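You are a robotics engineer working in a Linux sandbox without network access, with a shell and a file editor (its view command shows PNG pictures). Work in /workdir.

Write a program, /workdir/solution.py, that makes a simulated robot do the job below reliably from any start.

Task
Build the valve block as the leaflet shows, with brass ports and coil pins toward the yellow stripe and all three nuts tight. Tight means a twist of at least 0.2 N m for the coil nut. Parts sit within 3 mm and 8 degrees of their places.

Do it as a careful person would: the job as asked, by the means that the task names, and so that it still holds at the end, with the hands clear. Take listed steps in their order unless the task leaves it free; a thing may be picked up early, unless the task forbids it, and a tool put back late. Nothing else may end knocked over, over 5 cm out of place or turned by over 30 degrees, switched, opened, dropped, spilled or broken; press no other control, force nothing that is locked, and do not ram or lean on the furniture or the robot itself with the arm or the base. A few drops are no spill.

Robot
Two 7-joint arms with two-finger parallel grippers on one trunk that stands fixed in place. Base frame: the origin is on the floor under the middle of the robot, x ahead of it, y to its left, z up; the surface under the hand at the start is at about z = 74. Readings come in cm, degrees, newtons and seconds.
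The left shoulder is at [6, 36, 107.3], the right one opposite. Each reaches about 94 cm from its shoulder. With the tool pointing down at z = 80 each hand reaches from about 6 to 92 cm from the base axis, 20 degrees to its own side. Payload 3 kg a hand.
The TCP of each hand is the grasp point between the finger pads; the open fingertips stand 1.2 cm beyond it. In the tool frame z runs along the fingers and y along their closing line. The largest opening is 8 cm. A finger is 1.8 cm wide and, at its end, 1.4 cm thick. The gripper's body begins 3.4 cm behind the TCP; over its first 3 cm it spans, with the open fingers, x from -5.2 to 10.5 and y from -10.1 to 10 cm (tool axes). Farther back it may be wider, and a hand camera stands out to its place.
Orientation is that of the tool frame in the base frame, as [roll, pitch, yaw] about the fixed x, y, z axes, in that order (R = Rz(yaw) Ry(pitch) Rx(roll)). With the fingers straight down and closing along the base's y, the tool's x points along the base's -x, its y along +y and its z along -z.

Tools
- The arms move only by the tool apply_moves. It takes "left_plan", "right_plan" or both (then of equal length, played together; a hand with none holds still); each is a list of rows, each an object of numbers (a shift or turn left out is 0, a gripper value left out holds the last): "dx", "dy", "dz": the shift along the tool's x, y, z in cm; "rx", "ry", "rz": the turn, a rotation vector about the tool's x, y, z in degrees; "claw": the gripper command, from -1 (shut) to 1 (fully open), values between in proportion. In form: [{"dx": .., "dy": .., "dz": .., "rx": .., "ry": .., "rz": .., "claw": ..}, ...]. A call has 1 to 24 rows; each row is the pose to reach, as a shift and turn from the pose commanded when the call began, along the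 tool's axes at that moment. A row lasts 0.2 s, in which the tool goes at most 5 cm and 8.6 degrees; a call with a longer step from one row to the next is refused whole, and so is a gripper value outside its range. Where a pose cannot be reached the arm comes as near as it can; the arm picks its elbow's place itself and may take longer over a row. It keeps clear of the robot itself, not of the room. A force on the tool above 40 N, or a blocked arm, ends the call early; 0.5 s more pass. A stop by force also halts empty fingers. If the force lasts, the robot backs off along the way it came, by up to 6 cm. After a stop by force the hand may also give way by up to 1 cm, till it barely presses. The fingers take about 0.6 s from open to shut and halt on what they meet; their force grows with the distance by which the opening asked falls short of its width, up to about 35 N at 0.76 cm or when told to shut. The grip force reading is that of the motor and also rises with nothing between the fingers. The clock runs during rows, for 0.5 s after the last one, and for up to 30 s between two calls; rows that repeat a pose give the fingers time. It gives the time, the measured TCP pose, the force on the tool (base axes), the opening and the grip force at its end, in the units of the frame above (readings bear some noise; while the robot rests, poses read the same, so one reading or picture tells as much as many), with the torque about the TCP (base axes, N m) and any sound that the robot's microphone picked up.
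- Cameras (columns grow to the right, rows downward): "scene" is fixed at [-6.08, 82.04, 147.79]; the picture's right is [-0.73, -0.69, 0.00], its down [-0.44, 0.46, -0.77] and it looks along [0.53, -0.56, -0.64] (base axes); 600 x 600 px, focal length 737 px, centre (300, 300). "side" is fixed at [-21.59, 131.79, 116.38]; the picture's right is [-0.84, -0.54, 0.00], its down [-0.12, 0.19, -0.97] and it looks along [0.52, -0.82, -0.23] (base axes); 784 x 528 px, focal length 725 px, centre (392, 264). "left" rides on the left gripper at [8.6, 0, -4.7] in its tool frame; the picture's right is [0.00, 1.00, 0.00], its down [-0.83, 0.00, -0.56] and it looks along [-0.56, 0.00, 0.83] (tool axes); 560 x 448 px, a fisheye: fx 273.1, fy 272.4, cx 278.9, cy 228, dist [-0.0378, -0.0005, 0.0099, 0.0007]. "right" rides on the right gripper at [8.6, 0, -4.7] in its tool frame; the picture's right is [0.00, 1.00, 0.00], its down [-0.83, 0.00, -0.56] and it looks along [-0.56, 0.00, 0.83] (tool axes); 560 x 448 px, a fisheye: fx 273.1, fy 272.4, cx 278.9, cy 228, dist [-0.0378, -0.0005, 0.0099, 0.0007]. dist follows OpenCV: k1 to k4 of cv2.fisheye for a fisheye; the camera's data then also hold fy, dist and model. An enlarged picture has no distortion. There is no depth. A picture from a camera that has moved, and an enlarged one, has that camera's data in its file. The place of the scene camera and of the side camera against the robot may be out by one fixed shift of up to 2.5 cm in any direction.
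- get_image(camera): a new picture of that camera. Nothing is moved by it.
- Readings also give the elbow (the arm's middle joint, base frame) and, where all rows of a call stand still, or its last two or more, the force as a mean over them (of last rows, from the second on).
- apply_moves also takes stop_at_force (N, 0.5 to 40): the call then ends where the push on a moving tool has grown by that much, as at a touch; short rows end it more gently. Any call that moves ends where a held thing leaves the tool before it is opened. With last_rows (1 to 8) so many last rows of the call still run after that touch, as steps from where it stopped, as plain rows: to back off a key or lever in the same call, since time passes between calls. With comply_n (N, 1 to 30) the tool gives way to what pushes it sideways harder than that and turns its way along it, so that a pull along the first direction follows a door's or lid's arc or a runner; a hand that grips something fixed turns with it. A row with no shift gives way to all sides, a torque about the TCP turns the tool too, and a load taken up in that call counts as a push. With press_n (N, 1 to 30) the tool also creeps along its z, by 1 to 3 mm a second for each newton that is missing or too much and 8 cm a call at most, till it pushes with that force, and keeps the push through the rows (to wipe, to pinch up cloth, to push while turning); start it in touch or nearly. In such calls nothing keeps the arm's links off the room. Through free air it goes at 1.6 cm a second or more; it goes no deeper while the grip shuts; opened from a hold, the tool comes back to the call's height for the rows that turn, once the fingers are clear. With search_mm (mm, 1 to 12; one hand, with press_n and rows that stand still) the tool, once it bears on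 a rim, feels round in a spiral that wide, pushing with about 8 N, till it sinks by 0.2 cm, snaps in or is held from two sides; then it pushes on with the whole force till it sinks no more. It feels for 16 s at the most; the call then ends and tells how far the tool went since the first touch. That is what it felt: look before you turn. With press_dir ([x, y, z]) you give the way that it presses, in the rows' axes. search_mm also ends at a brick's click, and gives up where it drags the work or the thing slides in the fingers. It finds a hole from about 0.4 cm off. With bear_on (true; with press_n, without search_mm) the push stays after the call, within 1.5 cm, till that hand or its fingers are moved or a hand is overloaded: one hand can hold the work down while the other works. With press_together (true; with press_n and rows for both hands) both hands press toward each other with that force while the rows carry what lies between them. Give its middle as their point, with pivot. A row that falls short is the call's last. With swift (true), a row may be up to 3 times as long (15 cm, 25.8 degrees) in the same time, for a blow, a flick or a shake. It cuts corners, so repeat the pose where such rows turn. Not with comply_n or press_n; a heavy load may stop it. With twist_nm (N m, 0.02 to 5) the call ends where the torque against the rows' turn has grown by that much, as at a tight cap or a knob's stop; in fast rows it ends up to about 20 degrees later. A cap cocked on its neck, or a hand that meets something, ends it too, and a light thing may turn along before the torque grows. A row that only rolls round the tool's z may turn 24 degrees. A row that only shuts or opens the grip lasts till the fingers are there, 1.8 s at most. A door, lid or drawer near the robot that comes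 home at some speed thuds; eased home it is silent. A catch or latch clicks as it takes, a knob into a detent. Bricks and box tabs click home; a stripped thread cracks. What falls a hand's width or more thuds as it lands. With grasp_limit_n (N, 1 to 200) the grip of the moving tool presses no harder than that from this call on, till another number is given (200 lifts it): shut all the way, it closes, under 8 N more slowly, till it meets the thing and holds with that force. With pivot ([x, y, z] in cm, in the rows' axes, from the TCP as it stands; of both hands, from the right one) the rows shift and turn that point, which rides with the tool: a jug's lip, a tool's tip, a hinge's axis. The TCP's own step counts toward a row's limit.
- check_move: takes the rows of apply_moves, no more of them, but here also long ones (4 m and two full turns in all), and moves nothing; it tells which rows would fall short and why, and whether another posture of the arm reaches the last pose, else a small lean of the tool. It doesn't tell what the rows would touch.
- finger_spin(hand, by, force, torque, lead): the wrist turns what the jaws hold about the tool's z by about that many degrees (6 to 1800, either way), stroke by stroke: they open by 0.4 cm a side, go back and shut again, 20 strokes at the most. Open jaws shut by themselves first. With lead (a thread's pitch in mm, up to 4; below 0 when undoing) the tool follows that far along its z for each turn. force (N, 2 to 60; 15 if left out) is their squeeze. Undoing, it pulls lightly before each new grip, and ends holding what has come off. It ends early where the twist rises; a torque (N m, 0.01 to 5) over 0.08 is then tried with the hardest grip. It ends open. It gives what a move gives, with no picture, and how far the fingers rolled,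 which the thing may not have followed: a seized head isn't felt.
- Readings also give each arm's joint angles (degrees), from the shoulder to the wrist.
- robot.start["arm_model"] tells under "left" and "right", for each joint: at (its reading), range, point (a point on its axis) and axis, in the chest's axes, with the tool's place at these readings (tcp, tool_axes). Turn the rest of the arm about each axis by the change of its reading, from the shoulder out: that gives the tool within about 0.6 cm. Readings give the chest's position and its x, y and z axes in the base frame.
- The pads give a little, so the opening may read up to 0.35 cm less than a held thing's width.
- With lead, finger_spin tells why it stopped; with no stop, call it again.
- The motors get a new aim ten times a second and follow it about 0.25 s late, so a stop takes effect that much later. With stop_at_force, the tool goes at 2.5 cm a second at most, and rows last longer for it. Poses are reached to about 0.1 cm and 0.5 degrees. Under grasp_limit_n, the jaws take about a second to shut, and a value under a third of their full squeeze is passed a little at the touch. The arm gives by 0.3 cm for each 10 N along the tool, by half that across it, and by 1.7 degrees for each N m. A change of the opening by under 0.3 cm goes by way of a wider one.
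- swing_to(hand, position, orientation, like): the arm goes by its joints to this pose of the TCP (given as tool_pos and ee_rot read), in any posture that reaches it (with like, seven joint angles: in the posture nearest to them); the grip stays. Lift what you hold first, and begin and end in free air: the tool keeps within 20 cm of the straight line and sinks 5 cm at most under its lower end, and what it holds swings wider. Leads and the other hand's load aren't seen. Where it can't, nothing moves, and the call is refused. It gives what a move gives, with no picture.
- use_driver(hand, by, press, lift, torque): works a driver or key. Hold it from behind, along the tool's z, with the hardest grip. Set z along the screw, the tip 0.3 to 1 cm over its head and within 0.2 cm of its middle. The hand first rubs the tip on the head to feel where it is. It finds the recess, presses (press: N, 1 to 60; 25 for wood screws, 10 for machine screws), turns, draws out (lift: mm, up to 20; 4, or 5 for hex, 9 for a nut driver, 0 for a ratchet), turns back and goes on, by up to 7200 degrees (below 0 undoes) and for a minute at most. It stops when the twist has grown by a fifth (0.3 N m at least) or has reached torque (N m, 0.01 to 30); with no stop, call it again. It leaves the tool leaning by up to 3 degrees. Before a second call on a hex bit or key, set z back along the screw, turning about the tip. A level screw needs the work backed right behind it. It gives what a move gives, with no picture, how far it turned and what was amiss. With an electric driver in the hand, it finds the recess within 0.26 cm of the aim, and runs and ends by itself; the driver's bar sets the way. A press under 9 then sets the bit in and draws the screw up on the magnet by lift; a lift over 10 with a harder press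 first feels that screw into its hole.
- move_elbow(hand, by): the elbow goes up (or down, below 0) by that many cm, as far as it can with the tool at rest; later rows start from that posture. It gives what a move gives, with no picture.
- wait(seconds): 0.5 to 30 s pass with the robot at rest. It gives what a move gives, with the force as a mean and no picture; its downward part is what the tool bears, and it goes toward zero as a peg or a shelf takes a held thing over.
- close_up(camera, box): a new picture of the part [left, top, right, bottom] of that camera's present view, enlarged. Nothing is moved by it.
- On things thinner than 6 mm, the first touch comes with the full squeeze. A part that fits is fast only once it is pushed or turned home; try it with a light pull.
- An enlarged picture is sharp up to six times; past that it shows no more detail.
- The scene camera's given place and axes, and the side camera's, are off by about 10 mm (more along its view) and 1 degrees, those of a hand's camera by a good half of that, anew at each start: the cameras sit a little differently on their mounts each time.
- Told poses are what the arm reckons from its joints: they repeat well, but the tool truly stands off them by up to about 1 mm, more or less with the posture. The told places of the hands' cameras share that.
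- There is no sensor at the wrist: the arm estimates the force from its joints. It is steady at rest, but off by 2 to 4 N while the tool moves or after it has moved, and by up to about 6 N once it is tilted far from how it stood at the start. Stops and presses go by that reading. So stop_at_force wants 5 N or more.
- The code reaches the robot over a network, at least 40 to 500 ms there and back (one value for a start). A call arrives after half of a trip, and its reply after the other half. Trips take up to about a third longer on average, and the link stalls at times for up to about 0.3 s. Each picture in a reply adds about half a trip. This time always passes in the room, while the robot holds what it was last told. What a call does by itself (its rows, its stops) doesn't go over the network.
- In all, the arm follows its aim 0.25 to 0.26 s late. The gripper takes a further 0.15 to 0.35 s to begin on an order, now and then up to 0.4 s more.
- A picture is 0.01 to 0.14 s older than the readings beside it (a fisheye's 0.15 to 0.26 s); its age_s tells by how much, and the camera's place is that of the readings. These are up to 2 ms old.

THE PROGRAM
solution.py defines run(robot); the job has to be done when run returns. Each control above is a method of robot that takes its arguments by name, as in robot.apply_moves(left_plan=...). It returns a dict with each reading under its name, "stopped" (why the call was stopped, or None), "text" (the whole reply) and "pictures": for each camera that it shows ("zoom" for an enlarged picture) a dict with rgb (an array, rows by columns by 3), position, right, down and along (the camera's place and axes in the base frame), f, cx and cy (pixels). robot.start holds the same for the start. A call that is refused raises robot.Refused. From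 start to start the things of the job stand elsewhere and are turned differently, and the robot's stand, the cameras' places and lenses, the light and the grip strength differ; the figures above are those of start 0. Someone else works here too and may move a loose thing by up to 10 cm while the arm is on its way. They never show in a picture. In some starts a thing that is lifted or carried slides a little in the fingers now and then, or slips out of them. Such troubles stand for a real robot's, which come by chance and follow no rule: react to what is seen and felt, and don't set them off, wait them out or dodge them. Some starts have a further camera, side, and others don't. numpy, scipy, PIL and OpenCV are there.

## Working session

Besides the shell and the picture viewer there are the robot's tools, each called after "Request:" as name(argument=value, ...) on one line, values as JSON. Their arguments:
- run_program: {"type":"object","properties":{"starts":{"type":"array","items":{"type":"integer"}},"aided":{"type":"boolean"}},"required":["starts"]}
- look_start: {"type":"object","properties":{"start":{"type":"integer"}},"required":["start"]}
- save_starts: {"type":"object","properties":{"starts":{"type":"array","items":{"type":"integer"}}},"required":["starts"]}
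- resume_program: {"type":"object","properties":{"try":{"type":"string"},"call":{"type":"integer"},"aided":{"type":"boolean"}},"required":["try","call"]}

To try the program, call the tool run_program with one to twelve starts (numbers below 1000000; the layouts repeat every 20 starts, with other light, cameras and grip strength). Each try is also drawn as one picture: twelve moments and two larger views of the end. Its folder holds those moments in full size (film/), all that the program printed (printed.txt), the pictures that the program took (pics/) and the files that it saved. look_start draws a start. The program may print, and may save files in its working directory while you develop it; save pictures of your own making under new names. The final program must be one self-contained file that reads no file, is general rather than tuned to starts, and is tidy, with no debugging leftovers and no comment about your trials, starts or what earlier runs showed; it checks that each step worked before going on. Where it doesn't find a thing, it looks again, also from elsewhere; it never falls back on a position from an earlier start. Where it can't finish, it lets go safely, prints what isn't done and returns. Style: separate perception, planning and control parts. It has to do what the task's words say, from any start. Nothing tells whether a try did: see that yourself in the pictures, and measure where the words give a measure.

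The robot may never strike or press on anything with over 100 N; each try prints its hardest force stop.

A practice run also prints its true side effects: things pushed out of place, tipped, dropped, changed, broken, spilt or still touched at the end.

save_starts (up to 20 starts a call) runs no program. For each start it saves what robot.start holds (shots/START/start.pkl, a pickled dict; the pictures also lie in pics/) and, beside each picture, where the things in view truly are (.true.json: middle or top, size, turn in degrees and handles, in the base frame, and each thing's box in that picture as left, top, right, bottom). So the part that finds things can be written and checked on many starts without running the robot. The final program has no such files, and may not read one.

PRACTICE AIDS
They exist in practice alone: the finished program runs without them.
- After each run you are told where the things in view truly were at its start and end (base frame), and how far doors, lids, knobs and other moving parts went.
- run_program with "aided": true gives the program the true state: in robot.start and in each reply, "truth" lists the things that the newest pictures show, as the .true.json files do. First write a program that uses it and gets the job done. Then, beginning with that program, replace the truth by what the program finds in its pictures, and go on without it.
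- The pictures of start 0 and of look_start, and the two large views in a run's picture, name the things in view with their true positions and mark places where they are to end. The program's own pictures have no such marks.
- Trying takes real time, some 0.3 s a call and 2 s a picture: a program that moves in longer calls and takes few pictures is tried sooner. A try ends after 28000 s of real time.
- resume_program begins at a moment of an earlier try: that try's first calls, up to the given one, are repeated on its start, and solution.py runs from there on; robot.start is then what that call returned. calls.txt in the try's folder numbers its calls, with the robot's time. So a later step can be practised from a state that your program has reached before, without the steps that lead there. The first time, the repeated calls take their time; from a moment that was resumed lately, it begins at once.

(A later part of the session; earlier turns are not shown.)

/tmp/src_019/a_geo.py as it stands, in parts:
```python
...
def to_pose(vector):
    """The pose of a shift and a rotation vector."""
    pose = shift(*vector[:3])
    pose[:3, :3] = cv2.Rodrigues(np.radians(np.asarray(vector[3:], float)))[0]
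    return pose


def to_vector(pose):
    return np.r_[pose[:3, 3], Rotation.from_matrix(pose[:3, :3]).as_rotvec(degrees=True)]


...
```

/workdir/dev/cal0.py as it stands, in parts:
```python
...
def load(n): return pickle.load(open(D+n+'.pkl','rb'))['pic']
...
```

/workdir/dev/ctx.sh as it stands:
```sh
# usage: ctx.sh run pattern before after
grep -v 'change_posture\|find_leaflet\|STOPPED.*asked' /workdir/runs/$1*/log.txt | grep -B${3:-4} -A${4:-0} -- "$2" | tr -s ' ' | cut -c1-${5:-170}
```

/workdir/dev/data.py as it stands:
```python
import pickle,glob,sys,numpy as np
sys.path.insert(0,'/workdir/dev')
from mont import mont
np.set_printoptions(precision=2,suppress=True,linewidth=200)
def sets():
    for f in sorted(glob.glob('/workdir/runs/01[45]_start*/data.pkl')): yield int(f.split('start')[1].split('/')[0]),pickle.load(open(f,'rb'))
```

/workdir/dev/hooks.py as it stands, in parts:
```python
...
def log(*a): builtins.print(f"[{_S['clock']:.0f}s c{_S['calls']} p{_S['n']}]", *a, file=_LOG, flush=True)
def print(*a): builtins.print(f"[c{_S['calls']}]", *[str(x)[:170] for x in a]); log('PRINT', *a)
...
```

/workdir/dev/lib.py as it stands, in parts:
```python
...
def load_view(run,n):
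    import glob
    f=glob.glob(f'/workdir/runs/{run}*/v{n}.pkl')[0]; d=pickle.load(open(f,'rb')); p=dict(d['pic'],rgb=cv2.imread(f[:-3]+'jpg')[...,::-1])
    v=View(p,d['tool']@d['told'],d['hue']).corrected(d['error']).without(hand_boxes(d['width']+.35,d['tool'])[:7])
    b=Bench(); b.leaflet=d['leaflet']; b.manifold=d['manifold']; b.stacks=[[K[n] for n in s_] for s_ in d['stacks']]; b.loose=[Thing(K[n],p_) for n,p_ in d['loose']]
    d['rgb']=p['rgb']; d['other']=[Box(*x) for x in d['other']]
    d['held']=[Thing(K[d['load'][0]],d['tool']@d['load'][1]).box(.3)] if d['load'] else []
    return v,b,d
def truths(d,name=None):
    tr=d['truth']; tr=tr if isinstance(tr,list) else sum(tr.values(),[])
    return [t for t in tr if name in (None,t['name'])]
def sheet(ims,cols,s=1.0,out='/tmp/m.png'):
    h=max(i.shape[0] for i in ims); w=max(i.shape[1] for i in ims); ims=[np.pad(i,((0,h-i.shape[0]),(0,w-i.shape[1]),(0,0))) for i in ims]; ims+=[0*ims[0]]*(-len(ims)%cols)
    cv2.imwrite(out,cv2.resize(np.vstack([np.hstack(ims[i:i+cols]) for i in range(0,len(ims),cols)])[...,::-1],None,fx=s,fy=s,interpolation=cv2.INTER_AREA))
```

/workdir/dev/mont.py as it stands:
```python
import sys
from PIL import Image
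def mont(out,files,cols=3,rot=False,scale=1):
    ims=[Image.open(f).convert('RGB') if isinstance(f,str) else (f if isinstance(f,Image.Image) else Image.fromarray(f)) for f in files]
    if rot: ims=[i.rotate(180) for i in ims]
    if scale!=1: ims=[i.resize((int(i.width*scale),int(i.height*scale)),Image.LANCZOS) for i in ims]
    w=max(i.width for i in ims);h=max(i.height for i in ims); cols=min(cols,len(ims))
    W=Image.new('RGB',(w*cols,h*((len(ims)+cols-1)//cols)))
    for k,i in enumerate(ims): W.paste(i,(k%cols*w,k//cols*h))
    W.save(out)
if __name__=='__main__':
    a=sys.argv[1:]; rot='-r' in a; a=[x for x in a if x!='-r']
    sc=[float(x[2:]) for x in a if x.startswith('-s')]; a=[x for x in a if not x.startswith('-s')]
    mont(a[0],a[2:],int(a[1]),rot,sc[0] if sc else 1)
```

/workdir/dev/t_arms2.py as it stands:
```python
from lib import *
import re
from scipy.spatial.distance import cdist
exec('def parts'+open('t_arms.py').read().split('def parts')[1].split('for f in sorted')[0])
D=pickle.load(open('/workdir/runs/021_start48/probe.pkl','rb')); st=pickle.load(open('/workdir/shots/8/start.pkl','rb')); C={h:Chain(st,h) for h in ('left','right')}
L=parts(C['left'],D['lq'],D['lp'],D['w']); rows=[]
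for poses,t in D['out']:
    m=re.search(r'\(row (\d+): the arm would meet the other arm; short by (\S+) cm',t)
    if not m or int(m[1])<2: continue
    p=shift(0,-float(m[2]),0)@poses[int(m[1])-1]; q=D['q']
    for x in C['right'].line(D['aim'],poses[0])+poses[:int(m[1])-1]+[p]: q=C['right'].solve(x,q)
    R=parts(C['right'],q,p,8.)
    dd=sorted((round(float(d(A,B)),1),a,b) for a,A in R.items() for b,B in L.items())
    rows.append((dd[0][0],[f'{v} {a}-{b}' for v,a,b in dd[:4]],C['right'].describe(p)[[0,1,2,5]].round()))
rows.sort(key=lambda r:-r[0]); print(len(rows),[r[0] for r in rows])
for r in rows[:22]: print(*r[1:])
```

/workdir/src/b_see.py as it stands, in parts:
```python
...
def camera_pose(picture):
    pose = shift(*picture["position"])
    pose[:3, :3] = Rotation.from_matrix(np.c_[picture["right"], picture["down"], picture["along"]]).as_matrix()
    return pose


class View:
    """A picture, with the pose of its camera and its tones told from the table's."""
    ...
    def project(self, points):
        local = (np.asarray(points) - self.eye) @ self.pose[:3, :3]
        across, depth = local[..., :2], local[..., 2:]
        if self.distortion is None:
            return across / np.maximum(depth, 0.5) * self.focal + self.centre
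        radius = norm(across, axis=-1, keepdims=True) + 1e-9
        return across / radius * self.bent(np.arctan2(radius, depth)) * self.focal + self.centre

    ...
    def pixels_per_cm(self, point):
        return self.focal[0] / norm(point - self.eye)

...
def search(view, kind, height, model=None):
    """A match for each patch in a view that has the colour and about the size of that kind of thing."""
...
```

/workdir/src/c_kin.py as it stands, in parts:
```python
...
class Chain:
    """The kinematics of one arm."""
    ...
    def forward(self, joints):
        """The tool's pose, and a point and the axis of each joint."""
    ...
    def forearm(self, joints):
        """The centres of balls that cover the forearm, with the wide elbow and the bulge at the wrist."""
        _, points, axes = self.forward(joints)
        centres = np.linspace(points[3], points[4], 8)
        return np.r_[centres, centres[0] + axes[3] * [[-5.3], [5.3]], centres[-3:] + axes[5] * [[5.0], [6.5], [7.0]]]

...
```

```bash
cd /workdir/dev; cat >> t_arms2.py <<'E'
print('-----')
for r in rows[22:100:3]: print(*r[1:])
print(C['left'].forward(D['lq'])[1][3:],D['lp'][:3,3])
E
python3 t_arms2.py | sed -n '/-----/,$p'
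```

```text
-----
['6.2 hand-fore', '6.7 side-w5', '7.2 hand-w5', '7.6 wrist-fore'] [ 42.   5. 109. -36.]
['6.1 hand-w5', '6.3 hand-wrist', '7.4 side-w5', '7.5 wrist-w5'] [ 42.   4. 108.  29.]
['6.0 hand-w5', '7.5 hand-fore', '7.5 hm-w5', '7.6 hand-wrist'] [ 42.   0. 107.  90.]
['5.8 hand-w5', '6.7 hand-wrist', '7.6 hand-side', '7.9 hp-w5'] [ 54.   4. 107. -25.]
['5.7 hand-w5', '5.8 hand-wrist', '7.3 hand-side', '7.7 hm-w5'] [ 48.   1. 107.  84.]
['5.6 hand-w5', '7.5 hand-fore', '7.5 hm-w5', '7.8 hand-hand'] [ 41.   0. 107.  61.]
['5.5 side-w5', '6.4 side-fore', '6.6 hand-w5', '7.1 wrist-w5'] [ 39.   6. 109.   3.]
['5.2 side-w5', '6.3 side-fore', '6.5 hand-w5', '6.7 wrist-w5'] [ 39.   6. 109.   3.]
['5.1 cam-side', '5.5 cam-wrist', '5.9 hand-w5', '6.0 hand-wrist'] [ 52.   3. 103. 152.]
['5.0 side-wrist', '5.3 hand-side', '6.0 hand-wrist', '6.5 side-side'] [ 52.   7. 106.  26.]
['4.7 hand-wrist', '5.1 hand-w5', '7.9 hp-wrist', '8.1 hand-fore'] [ 55.   6. 113. -66.]
['4.6 hand-w5', '4.7 hand-fore', '7.0 hp-fore', '8.6 hp-w5'] [ 41.   3. 112. -70.]
['4.4 side-wrist', '4.7 side-side', '5.2 hand-side', '6.1 side-w5'] [ 49.   6. 103.  16.]
['4.0 hand-w5', '4.2 hand-fore', '5.4 hm-fore', '6.4 hm-w5'] [ 42.   4. 107. 122.]
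['3.7 hand-fore', '3.7 hand-w5', '4.9 hm-fore', '6.3 hm-w5'] [ 40.   4. 108. 115.]
['3.6 side-wrist', '4.2 side-side', '5.0 wrist-w5', '5.6 hand-side'] [ 51.   8. 103.  -1.]
['3.2 hand-hand', '4.2 hand-w5', '4.6 hand-hm', '4.7 hm-w5'] [ 40.   2. 102.  67.]
['2.5 side-side', '2.5 side-wrist', '3.0 hand-side', '3.6 hand-wrist'] [ 52.   8. 102.  27.]
['2.0 hand-wrist', '4.0 side-wrist', '4.4 hm-wrist', '5.1 hand-hp'] [ 56.  12. 112.  55.]
['1.6 hand-fore', '3.7 hand-w5', '3.9 hp-fore', '6.8 side-w5'] [ 39.   7. 112. -72.]
['1.2 hand-wrist', '2.1 hand-side', '3.2 hand-hand', '3.8 hand-hm'] [ 56.   6. 103. 134.]
['1.0 hand-fore', '1.2 hand-w5', '1.2 hp-fore', '2.4 hp-w5'] [ 39.   7. 103. -76.]
['0.7 side-wrist', '2.9 hand-wrist', '3.1 wrist-wrist', '3.4 hand-side'] [ 57.  14. 108.  31.]
['0.6 side-wrist', '2.1 hand-hp', '2.6 side-hp', '2.6 wrist-wrist'] [ 62.  17. 105.  55.]
['0.0 hand-wrist', '0.3 side-wrist', '0.4 hand-hp', '0.6 hm-wrist'] [ 57.  16. 109.  71.]
['0.0 side-wrist', '0.5 hand-hp', '0.9 hand-hand', '1.5 wrist-wrist'] [ 61.  16. 104.  68.]
[[ 15.37  33.04 138.44]
 [ 43.08  22.48 112.7 ]
 [ 43.08  22.48 112.7 ]
 [ 51.32  19.72 101.91]] [51.01 15.5  92.86]
```

```bash
cd /workdir/dev; python3 - <<'E'
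from lib import *
st=pickle.load(open('/workdir/shots/0/start.pkl','rb')); ims=[]
for n,cam in ((0,'scene'),(0,'side'),(10,'side')):
  st=pickle.load(open(f'/workdir/shots/{n}/start.pkl','rb')); p=st['pictures'][cam]; v=View(p,camera_pose(p),np.zeros(2)); im=np.ascontiguousarray(p['rgb']).copy()
  for h in ('left','right'):
    C=Chain(st,h); q=np.array(st[h+'_joint angles']); 
    if cam=='scene': print(h,C.forward(q)[2][[3,5]])
    for i,b in enumerate(C.forearm(q)):
        if i>=7: cv2.circle(im,tuple(v.project(b).astype(int).tolist()),int(5.8*v.pixels_per_cm(b)),(255,0,0) if i>=10 else (0,255,0),1)
  ims.append(im)
sheet(ims,3,.7)
E
sed -i 's/axes\[5\] \* \[\[5.0\], \[6.5\], \[7.0\]\]/axes[5] * [[-5.0], [-6.5], [-7.0]]/' ../src/c_kin.py;  python3 t_arms2.py | head -12
```

```text
left [[ 0.18  0.98 -0.  ]
 [ 0.18  0.98  0.  ]]
right [[-0.35  0.94 -0.  ]
 [-0.35  0.94 -0.  ]]
129 [1.2, 1.0, 0.9, 0.7, 0.7, 0.6, 0.6, 0.6, 0.6, 0.6, 0.6, 0.6, 0.5, 0.5, 0.5, 0.5, 0.5, 0.4, 0.4, 0.4, 0.4, 0.4, 0.3, 0.3, 0.3, 0.2, 0.2, 0.2, 0.2, 0.2, 0.2, 0.1, 0.1, 0.1, 0.0, 0.0, 0.0, 0.0, 0.0, 0.0, 0.0, 0.0, -0.0, 0.0, 0.0, 0.0, 0.0, 0.0, 0.0, 0.0, 0.0, 0.0, 0.0, 0.0, 0.0, 0.0, 0.0, -0.0, 0.0, 0.0, 0.0, 0.0, 0.0, 0.0, 0.0, 0.0, 0.0, 0.0, 0.0, -0.1, -0.1, -0.1, -0.1, -0.1, -0.1, -0.2, -0.2, -0.2, -0.2, -0.2, -0.2, -0.3, -0.3, -0.3, -0.3, -0.3, -0.4, -0.4, -0.4, -0.4, -0.4, -0.5, -0.5, -0.5, -0.5, -0.5, -0.6, -0.6, -0.6, -0.6, -0.6, -0.6, -0.6, -0.7, -0.7, -0.7, -0.8, -0.8, -0.8, -0.8, -0.8, -0.8, -0.8, -0.8, -0.9, -0.9, -0.9, -0.9, -1.0, -1.1, -1.2, -1.2, -1.2, -1.3, -1.4, -1.5, -1.5, -2.0, -2.2]
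['1.2 cam-bulge', '6.5 cam-w5', '7.2 wrist-bulge', '8.3 hand-bulge'] [ 39.  -0. 108. 156.]
['1.0 hand-wrist', '1.5 hand-side', '1.8 hand-bulge', '2.0 hp-bulge'] [ 62.  14. 102.   8.]
['0.9 side-wrist', '1.2 hand-hp', '1.8 side-hp', '2.0 hand-hand'] [ 62.  16. 104.  66.]
['0.7 side-bulge', '3.2 hand-bulge', '4.4 wrist-bulge', '6.6 hp-bulge'] [ 53.   8. 113.  30.]
['0.7 side-bulge', '1.4 wrist-bulge', '1.9 hand-bulge', '3.1 hp-bulge'] [ 42.   5. 109. -36.]
['0.6 wrist-bulge', '1.0 side-bulge', '2.7 hand-bulge', '3.1 hm-bulge'] [ 50.   7. 102.  26.]
['0.6 side-bulge', '3.1 hand-bulge', '4.2 wrist-bulge', '6.4 hm-bulge'] [ 48.   5. 112.  31.]
['0.6 hand-bulge', '3.4 hm-bulge', '6.8 hand-w5', '7.4 hand-wrist'] [ 54.   2. 111. 136.]
['0.6 side-bulge', '3.1 hand-bulge', '3.9 wrist-bulge', '4.6 hand-wrist'] [ 52.   7. 112.  53.]
['0.6 side-bulge', '2.0 wrist-bulge', '2.8 hand-bulge', '4.6 hp-bulge'] [ 45.   4. 108. -10.]
['0.6 side-wrist', '2.1 hand-hp', '2.6 side-hp', '2.6 wrist-wrist'] [ 62.  17. 105.  55.]
```

View /tmp/m.png

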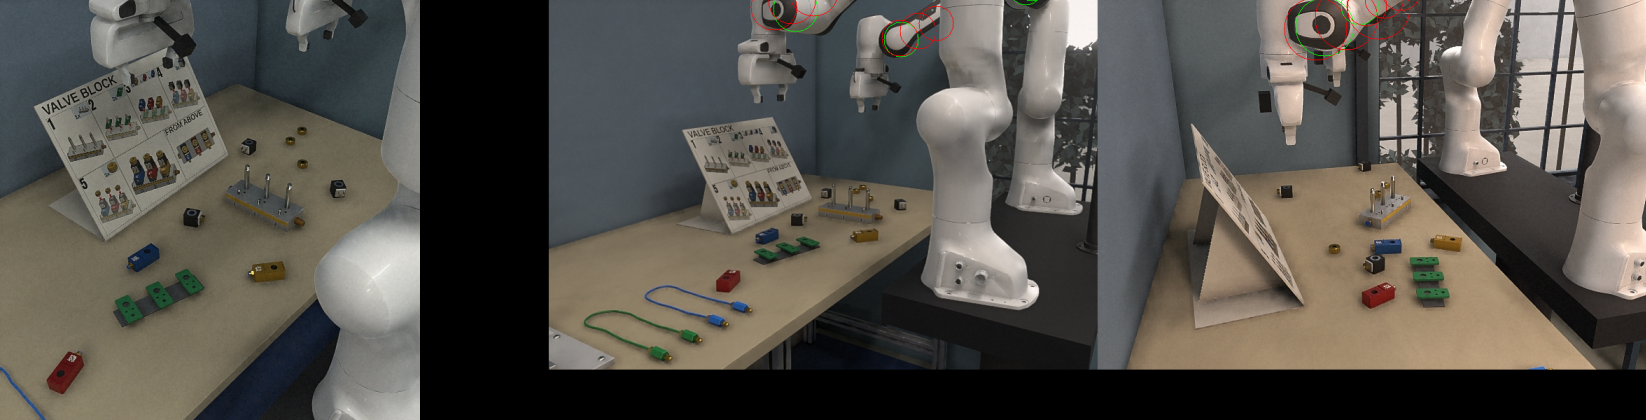

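```bash
cd /workdir; sh dev/ctx.sh 020_start43 "met something" 6 0 | head -24; grep -h "left the tool" runs/020_start4[23]/full.txt | sed 's/.*clock/clock/' | grep -o "clock[^|]*\|[a-z]*_tool_pos[^|]*" | paste - - -; sh dev/ctx.sh 020_start42 "STOPPED.*left the tool" 3 0 | grep take; python3 - <<'E'
import sys; sys.path.insert(0,'dev')
from lib import *
v,b,d=load_view('020_start43',39); print([t for t in truths(d) if t['name'] in('seal plate','seal rest')])
E
r=runs/020_start43; python3 dev/mont.py /tmp/m.png 3 -r -s0.9 $r/v29.jpg $r/v38.jpg $r/v46.jpg
```

```text
[312s c121 p35] fit_edges -> agree 0.76 [ 58.73 22.07 74.01 -0. -0. -171.98] 
[312s c121 p35] sight_on_post seal plate 2 -> None 
[312s c121 p35] transfer seal plate 2 -> (seal plate@[ 48.07 40.73 75.4 0. 0. -63.6 ], (1.31, left, 90, 0, 0, 4.40), None) 
[319s c123 p36] fit_edges -> agree 0.25 [ 47.56 40.15 75.4 0. 0. -69.61] 
[319s c123 p36] fit_edges -> agree 0.64 [ 48.58 40.68 74.03 0. 0. -66.23] 
[324s c125 p36] lower left [ 45.65 39.39 75.3 -37.07 176.14 0. ] -> 1.33 at [45.77 39.42 76.63] -156.5 F [-1.8 -1.8 2.5] T 0.06 w 4.46 g 0.1
[324s c125 p36] take RAISED Failure('the fingers met something beside the seal plate')
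[324s c125 p36] PRINT Station 3: the fingers met something beside the seal plate.
--
[380s c148 p43] fit_edges -> agree 0.75 [ 58.73 22.05 74.01 -0. -0. -171.96] 
[380s c148 p43] sight_on_post seal plate 2 -> None 
[380s c148 p43] transfer seal plate 2 -> (seal plate@[ 47.9 40.68 75.4 0. 0. -63.6 ], (2.70, left, 270, 0, 0, 4.40), None) 
[386s c150 p44] fit_edges -> agree 0.25 [ 48.75 40.7 75.4 0. 0. -69.02] 
[386s c150 p44] fit_edges -> agree 0.56 [ 48.19 40.45 74.03 0. 0. -66.57] 
[391s c152 p44] lower left [ 45.25 39.17 75.3 176.25 36.55 -0. ] -> 1.34 at [45.2 39.23 76.64] 23.3 F [-0.5 -2.6 0. ] T 0.1 w 4.36 g 0.1
[391s c152 p44] take RAISED Failure('the fingers met something beside the seal plate')
[391s c152 p44] PRINT Station 3: the fingers met something beside the seal plate.
--
[456s c179 p51] fit_edges -> agree 0.77 [ 58.73 22.07 74.01 -0. -0. -171.99] 
[456s c179 p51] sight_on_post seal plate 2 -> None 
[456s c179 p51] transfer seal plate 2 -> (seal plate@[ 48.07 40.59 75.4 0. 0. -63.6 ], (3.30, left, 90, 0, 0, 4.40), None) 
[462s c181 p52] fit_edges -> agree 0.23 [ 47.53 40.29 75.4 0. 0. -61.8 ] 
[462s c181 p52] fit_edges -> agree 0.65 [ 48.61 40.68 74.03 0. 0. -66.3 ] 
[468s c183 p52] lower left [ 45.68 39.4 75.3 -36.97 176.16 0. ] -> 1.36 at [45.8 39.4 76.66] -156.6 F [ 0.2 -2.1 -0.1] T 0.13 w 4.39 g 0.0
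clock: 424.4 	left_tool_pos: [48.13, 12.0, 84.71] 	right_tool_pos: [47.98, -28.99, 107.99] 
clock: 650.8 	left_tool_pos: [53.28, 1.95, 87.99] 	right_tool_pos: [47.99, -28.94, 107.97] 
clock: 757.4 	left_tool_pos: [37.96, 61.98, 108.03] 	right_tool_pos: [39.63, -5.23, 82.42] 
clock: 257.9 	left_tool_pos: [46.45, 38.85, 87.97] 	right_tool_pos: [48.08, -29.03, 107.97] 
[422s c200 p50] take yellow body@[ 47.24 11.79 73.97 0. 0. 103.49] (0.97, left, 90, 0, 0, 4.40) -> None 
[645s c313 p77] take coil@[ 47.92 -9.05 74. -0. -0. -150.5 ] (1.17, left, 90, 0, 0, 4.40) -> None 
[755s c371 p91] take nut@[39.62 -5.23 74. 0. 0. 1.87] (0.81, right, 120, 0, 0, 4.40) -> None 
[{'name': 'seal plate', 'centre': [47.3, 40.2, 74.6], 'size': [2.8, 6.0, 0.4], 'yaw': 115.0, 'tilt': 180, 'foot_top_z': [74.4, 74.8]}, {'name': 'seal plate', 'centre': [64.1, 23.0, 77.0], 'size': [2.8, 6.0, 0.4], 'yaw': -171.0, 'tilt': 0, 'foot_top_z': [76.8, 77.2]}, {'name': 'seal plate', 'centre': [58.6, 22.2, 77.0], 'size': [2.8, 6.0, 0.4], 'yaw': -172.0, 'tilt': 0, 'foot_top_z': [76.8, 77.2]}, {'name': 'seal rest', 'centre': [47.6, 37.1, 74.7], 'size': [17.0, 4.0, 1.4], 'yaw': -84.0, 'tilt': 0, 'foot_top_z': [74.0, 75.4]}]
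```

View /tmp/m.png

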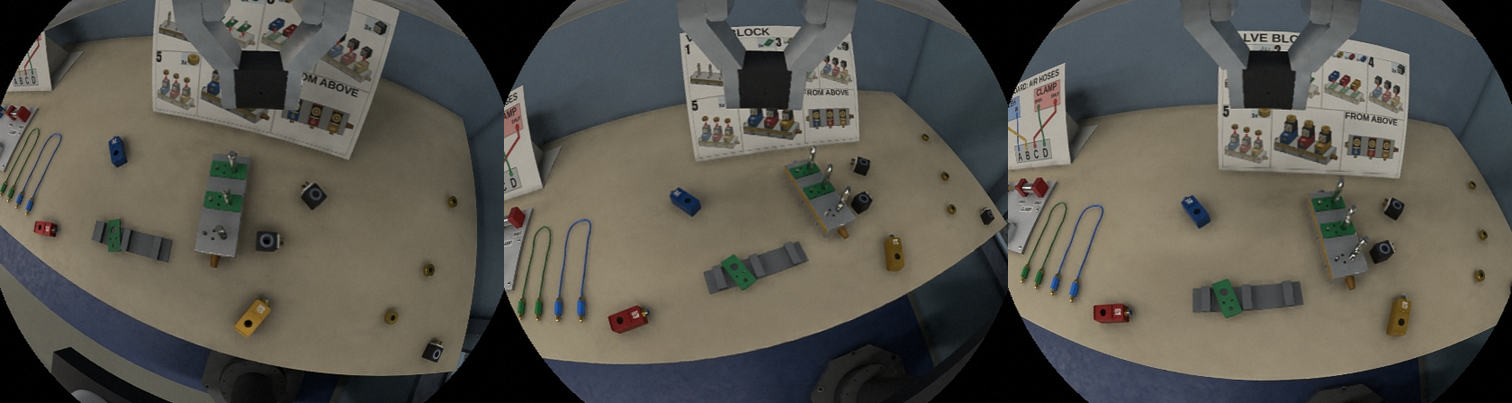

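```bash
cd /workdir; r=runs/020_start43; python3 dev/mont.py /tmp/m.png 3 -r -s1 $r/v16.jpg $r/v36.jpg $r/v44.jpg; grep -m2 "take " $r/log.txt | cut -c1-80; grep -h "tilt" -o runs/020_start42/v5[89].pkl | head -1; python3 - <<'E'
import sys; sys.path.insert(0,'dev')
from lib import *
for n,name in ((55,'valve body'),(83,'solenoid coil'),(97,'coil nut')):
    S={}
    for k in range(n-3,n+3):
        v,b,d=load_view('020_start42',k); S.update({tuple(t['centre']):(t['yaw'],t['tilt']) for t in truths(d,name)})
    print(S)
E
```

```text
[144s c54 p17] take  seal plate@[ 48.57  37.19  75.37   0.     0.   -84.01] (0.7
[201s c79 p22] take  seal plate@[ 49.24  31.    75.37   0.     0.   -84.06] (0.7
{(54.5, 22.2, 78.4): (12.0, 0), (59.8, 23.3, 78.4): (12.0, 0), (48.9, 10.1, 75.2): (68.0, 0)}
{(49.8, -4.4, 75.4): (-131.0, 0), (59.7, 24.0, 80.8): (12.0, 0), (54.4, 22.9, 80.8): (12.0, 0)}
{(51.6, 1.9, 74.7): (68.0, 0), (39.8, -5.3, 74.7): (180.0, 0), (43.7, 0.1, 74.7): (137.0, 0)}grep: runs/020_start42/v58.pkl: binary file matches
grep: runs/020_start42/v59.pkl: binary file matches
```

View /tmp/m.png

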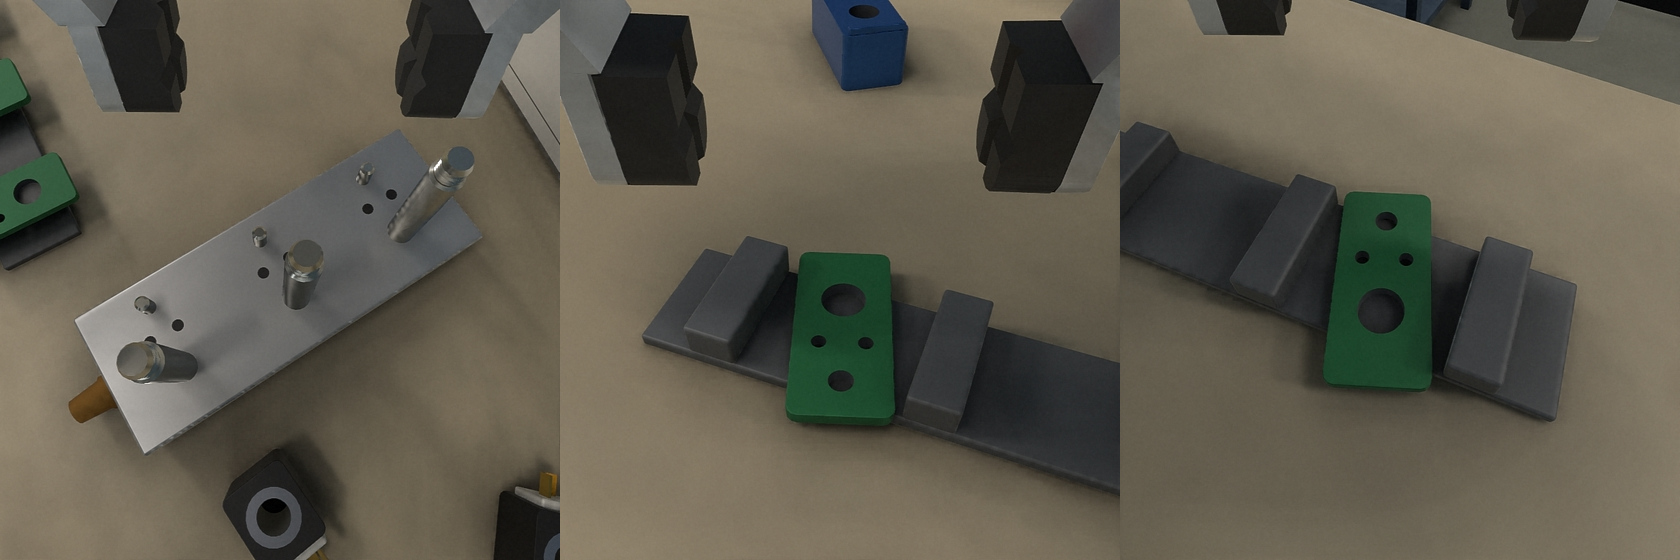

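```bash
cd /workdir/dev; cat > slides.py <<'E'
from lib import *
import re,glob
for f in sorted(glob.glob(f'/workdir/runs/{sys.argv[1]}*/log.txt')):
    prev=None; out=[]; lows=[]; ag=[]; last=''; part=[]
    for l in open(f):
        if '] take ' in l: prev=None; k=l.split('take')[1].split('@')[0].split()[-1]
        if 'sight_in_hand ->' in l:
            p=to_pose(np.array(l.split('-> [')[1].strip('] \n').split(),float)); ag.append(float(re.search(r'agree (\S+)',last)[1]))
            if prev is not None:
                d=(p-prev)[:3,3]; a=to_vector(p@inv(prev))[4]
                if norm(d)>.14 or abs(a)>1.5: out.append(f'{k}{d.round(2)}{a:.1f}')
            prev=p
        m=re.search(r'lower .* -> (\S+) at',l)
        if m and float(m[1])!=0: lows.append(m[1])
        last=l
    print(f.split('/')[-2],*out,'| stops',*lows,'| min agree',min(ag,default=0))
E
python3 slides.py 020
```

```text
020_start33 body[-0.22  0.02 -0.07]-2.1 | stops 0.51 0.45 0.41 | min agree 0.73
020_start40 nut[-0.13  0.01  0.09]-0.2 nut[-0.28 -0.02  0.09]-0.6 | stops 4.77 4.75 0.49 0.41 0.46 0.43 | min agree 0.87
020_start42 plate[-0.02 -0.02  0.23]3.9 plate[0.01 0.05 0.44]6.9 nut[-0.01  0.02  0.26]0.3 | stops 0.55 0.48 0.45 | min agree 0.83
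020_start43 plate[-0.04  0.04  0.25]-3.2 | stops 1.33 1.34 1.36 1.36 1.36 1.34 | min agree 0.92
020_start44 | stops 0.24 -0.05 -0.02 0.41 0.45 0.50 | min agree 0.83
020_start48 nut[-0.15  0.04  0.04]-0.3 | stops 1.33 4.67 0.48 0.42 0.41 0.45 | min agree 0.86
020_start50 body[-0.06  0.02 -0.02]-2.0 | stops 5.00 0.89 0.86 0.40 0.46 0.47 | min agree 0.88
020_start58 nut[-0.14  0.    0.07]-0.5 | stops 0.37 0.47 0.53 0.46 0.49 0.39 | min agree 0.83
```

```bash
cd /workdir; wc -l src/*; cat dev/build.sh; cat src/a_geo.py
```

```text
  247 src/a_geo.py
  638 src/b_see.py
  192 src/c_kin.py
  235 src/d_plan.py
  125 src/e_ctl.py
  384 src/f_job.py
 1821 total
cd /workdir; cat src/a_geo.py src/b_see.py src/c_kin.py src/d_plan.py src/e_ctl.py src/f_job.py > solution.py
[ "$1" = final ] || cat dev/hooks.py $1 >> solution.py
python3 -m py_compile solution.py; wc -l solution.py
"""Builds the valve block of the leaflet: seal plates, bodies, coils, then tight nuts.

Lengths are in cm, angles in degrees, poses are 4 x 4 matrices in the base frame.
A part's own frame lies on its underside, on the axis of its bore; its ports or pins
point along -y, as the manifold's yellow stripe does.
"""
import copy
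import functools
import itertools
from collections import namedtuple

import cv2
import numpy as np
from numpy.linalg import inv, norm
from scipy.optimize import least_squares
from scipy.spatial.transform import Rotation

# ======================================================================================
# Geometry and the shapes of the things
# ======================================================================================

TABLE = 74.0
BLOCK_TOP = 2.8
POST_SHOULDER, POST_TOP = 8.0, 9.0
REST_HEIGHT = 1.4
STATIONS = (-5.5, 0.0, 5.5)
POST_Y = 1.0
LAYERS = ("plate", "body", "coil", "nut")
SEAT = {"plate": 2.8, "body": 3.2, "coil": 5.4, "nut": 8.2}
THREAD_PITCH = 0.15
LEAFLET_LEAN = 28.0
LEAFLET_BODIES = ((-6.6, 0, 7.4), (-2.9, 0, 6.7), (0.8, 0, 5.8))
UP, FRONT = np.array([0.0, 0.0, 1.0]), np.array([0.0, -1.0, 0.0])


class Failure(Exception):
    """A step did not work."""


def shift(x=0.0, y=0.0, z=0.0):
    pose = np.eye(4)
    pose[:3, 3] = x, y, z
    return pose


def turn(axis, degrees):
    i, j = {"x": (1, 2), "y": (2, 0), "z": (0, 1)}[axis]
    pose = np.eye(4)
    pose[i, i] = pose[j, j] = np.cos(np.radians(degrees))
    pose[j, i] = np.sin(np.radians(degrees))
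    pose[i, j] = -pose[j, i]
    return pose


def to_pose(vector):
    """The pose of a shift and a rotation vector."""
    pose = shift(*vector[:3])
    pose[:3, :3] = cv2.Rodrigues(np.radians(np.asarray(vector[3:], float)))[0]
    return pose


def to_vector(pose):
    return np.r_[pose[:3, 3], Rotation.from_matrix(pose[:3, :3]).as_rotvec(degrees=True)]


def moved(pose, points):
    return np.asarray(points, float) @ pose[:3, :3].T + pose[:3, 3]


def raised(pose, height):
    return shift(z=height) @ pose


def level(pose, height=TABLE):
    return raised(pose, height - pose[2, 3])


def upright(pose):
    return shift(*pose[:2, 3], TABLE) @ turn("z", heading(pose[:3, 0]))


def wrapped(degrees):
    return (degrees + 180.0) % 360.0 - 180.0


def heading(vector):
    return np.degrees(np.arctan2(vector[1], vector[0]))


def gap(a, b):
    """Distance and angle between two poses."""
    vector = to_vector(inv(a) @ b)
    return norm(vector[:3]), norm(vector[3:])


def near(a, b, distance, angle):
    return bool(np.all(np.array(gap(a, b)) <= (distance, angle)))


def hand_pose(position, yaw, pitch=0.0):
    """Fingers down; at yaw 0 the camera is on the robot's side, and pitch lifts it."""
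    return shift(*position) @ turn("z", yaw) @ turn("y", 180.0 + pitch)


def station_pose(station, height):
    return shift(STATIONS[station], POST_Y, height)


def corners(low, high):
    return np.array(list(itertools.product(*zip(low, high))), float)


def slab(low, high, corner=0.0, fillet=0.0):
    """Surface points of a box with rounded upright edges and rounded level edges."""
    low, high = np.array(low, float), np.array(high, float)
    if not corner:
        return corners(low, high)
    middle, inner = (low + high) / 2, (high - low) / 2 - (corner, corner, fillet)
    around, up = np.meshgrid(np.linspace(0, np.pi / 2, 5), np.linspace(0, np.pi / 2, 4 if fillet else 1))
    radius = corner - fillet + fillet * np.cos(up)
    octant = np.stack([radius * np.cos(around), radius * np.sin(around), fillet * np.sin(up)], -1)
    return np.concatenate([middle + sign * (inner + octant.reshape(-1, 3))
                           for sign in corners((-1, -1, -1), (1, 1, 1))])


def ring(centre, diameter, axis=2):
    angle = np.linspace(0, 2 * np.pi, 32, endpoint=False)
    circle = np.c_[np.cos(angle), np.sin(angle), 0 * angle] * diameter / 2
    return np.roll(circle, axis + 1, axis=1) + centre


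Solid = namedtuple("Solid", "points colour weight marks", defaults=(1.0, ()))
Mark = namedtuple("Mark", "points colour weight normal", defaults=(1.0, UP))


def plate_solids():
    holes = [((0, 0), 1.3), ((0, -2.9), 0.7), ((-0.65, -1.6), 0.42), ((0.65, -1.6), 0.42)]
    return [Solid(slab((-1.4, -4, 0), (1.4, 2, 0.4), 0.35), "green",
                  marks=[Mark(ring((*at, 0.4), size), "hole") for at, size in holes])]


def body_solids(colour):
    marks = [Mark(ring((0, 0, 2.2), 1.3), None, 2.0),
             Mark(corners((-0.55, -3.55, 2.2), (0.55, -2.45, 2.2)), "white", 0.5),
             Mark(ring((0, 0, 0), 1.3), None, normal=-UP)]
    return [Solid(slab((-1.4, -4, 0), (1.4, 2, 2.2), 0.25), colour, marks=marks),
            Solid(corners((-1.2, 1.75, 2.2), (1.2, 1.95, 2.4)), colour, 0.0),
            Solid(np.r_[ring((0, -4, 1.1), 1.2, 1), ring((0, -4.65, 1.1), 1.0, 1)], "yellow", 0.0),
            Solid(np.r_[ring((0, -4.65, 1.1), 0.9, 1), ring((0, -4.8, 1.1), 0.9, 1)], "blue", 0.0)]


def coil_solids():
    marks = [Mark(ring((0, 0, 2.8), 2.1), "grey", 2.0), Mark(ring((0, 0, 2.8), 1.3), "black"),
             Mark(ring((0, 0, 0), 1.3), "black", normal=-UP)]
    return [Solid(slab((-1.4, -1.6, 0), (1.4, 1.6, 2.8), 0.35), "black", marks=marks),
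            Solid(corners((-1.1, -1.9, 0.3), (1.1, -1.6, 2.5)), "white", 0.0),
            Solid(corners((-0.7, -2.8, 0.6), (0.7, -1.9, 1.9)), None, 0.0)]


def nut_solids():
    marks = [Mark(ring((0, 0, 1.5), 1.07), None, 2.0), Mark(ring((0, 0, 0), 1.07), None, 2.0, -UP)]
    return [Solid(np.r_[ring((0, 0, 0), 2.0), ring((0, 0, 0.3), 2.55), ring((0, 0, 1.5), 2.52)],
                  "yellow", marks=marks)]


def block_solids():
    marks = [Mark(corners((-8.45, -3.15, BLOCK_TOP), (8.45, 3.15, BLOCK_TOP)), "grey", 0.0)]
    marks += [Mark(ring((x + side, -0.6, BLOCK_TOP), 0.48), "black", 3.0)
              for x in STATIONS for side in (-0.65, 0.65)]
    marks.append(Mark(corners((-8.3, -3.2, 1.6), (8.3, -3.2, 2.3)), "yellow", 0.0, FRONT))
    return [Solid(slab((-8.5, -3.2, 0), (8.5, 3.2, BLOCK_TOP), 0.15, 0.15), "metal", marks=marks),
            Solid(np.r_[ring((8.5, 0, 1.4), 1.7, 0), ring((10.4, 0, 1.4), 1.1, 0)], "yellow", 0.0),
            Solid(np.r_[ring((-8.5, 0, 1.4), 1.6, 0), ring((-9.4, 0, 1.4), 1.2, 0)], None, 0.0)]


def post_solids(station, covered):
    """What shows of a station's post and dowel when they are covered up to that height."""
    x, solids = STATIONS[station], []
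    if covered < 3.9:
        solids.append(Solid(np.r_[ring((x, -1.9, covered), 0.6), ring((x, -1.9, 3.9), 0.6)], None, 0.0))
    if covered < POST_TOP:
        top = ring((x, POST_Y, POST_TOP), 0.8)
        rings = [ring((x, POST_Y, z), size) for z, size in ((covered, 1.2), (POST_SHOULDER, 1.2))
                 if covered < POST_SHOULDER]
        rings += [ring((x, POST_Y, covered), 1.0), ring((x, POST_Y, POST_TOP - 0.1), 1.0), top]
        solids.append(Solid(np.concatenate(rings), None, 0.5, [Mark(top, None)]))
    return solids


def solids_at(pose, solids):
    return [solid._replace(points=moved(pose, solid.points),
                           marks=[mark._replace(points=moved(pose, mark.points),
                                                normal=pose[:3, :3] @ mark.normal) for mark in solid.marks])
            for solid in solids]


class Kind:
    """A sort of thing: its main colour, its shape and the box that holds it."""

    def __init__(self, name, layer, colour, model, low, high):
        self.name, self.layer, self.colour, self.model = name, layer, colour, model
        self.low, self.high = np.array(low, float), np.array(high, float)
        self.middle = middle_of(model)


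def middle_of(model):
    return model[0][0].points.mean(0)


def block_model(stacks):
    """The manifold with the kinds of part that are stacked on its stations."""
    model = [block_solids()]
    for station, stack in enumerate(stacks):
        model += [solids_at(station_pose(station, SEAT[kind.layer]), kind.model[0]) for kind in stack]
        if len(stack) < len(LAYERS):
            model.append(post_solids(station, SEAT[LAYERS[len(stack)]]))
    return model


PLATE = Kind("seal plate", "plate", "green", [plate_solids()], (-1.4, -4, 0), (1.4, 2, 0.4))
BODIES = [Kind(f"{colour} body", "body", colour, [body_solids(colour)], (-1.4, -4.8, 0), (1.4, 2, 2.4))
          for colour in ("blue", "red", "yellow")]
COIL = Kind("coil", "coil", "black", [coil_solids()], (-1.4, -2.8, 0), (1.4, 1.6, 2.8))
NUT = Kind("nut", "nut", "yellow", [nut_solids()], (-1.3, -1.3, 0), (1.3, 1.3, 1.5))
MANIFOLD = Kind("manifold", None, "grey", block_model([[], [], []]), (-9.4, -3.2, 0), (10.4, 3.2, POST_TOP))

Box = namedtuple("Box", "pose half radius", defaults=(0.0,))


def box(low, high, pose=np.eye(4)):
    low, high = np.array(low, float), np.array(high, float)
    return Box(pose @ shift(*(low + high) / 2), abs(high - low) / 2)


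def hand_boxes(opening, pose=np.eye(4)):
    """The hand in its tool frame: fingers, body, side box, wrist, camera and its stalk."""
    pad = opening / 2
    camera = pose @ shift(8.6, 0, -4.7) @ turn("y", -34)
    fingers = [box((-0.9, side * inner, top), (0.9, side * outer, tip), pose) for side in (-1, 1)
               for inner, outer, top, tip in ((pad, pad + 1.45, -0.9, 1.2), (pad + 0.8, pad + 2.2, -1.9, -0.9),
                                              (pad + 0.8, pad + 3.0, -3.4, -1.9))]
    return fingers + [box((-2.1, -10.1, -6.5), (2.1, 10.1, -3.43), pose),
                      box((-3.1, -10.4, -17.5), (3.1, 10.4, -6.5), pose),
                      box((-5.2, -1.9, -10), (-2.1, 1.9, -4.53), pose),
                      box((-4.6, -4.6, -29), (4.6, 4.6, -10.5), pose),
                      box((-1.45, -1.45, -1.45), (1.45, 1.45, 1.45), camera),
                      box((-7.5, -0.7, -0.6), (-1.45, 0.7, 0.6), camera)]
```

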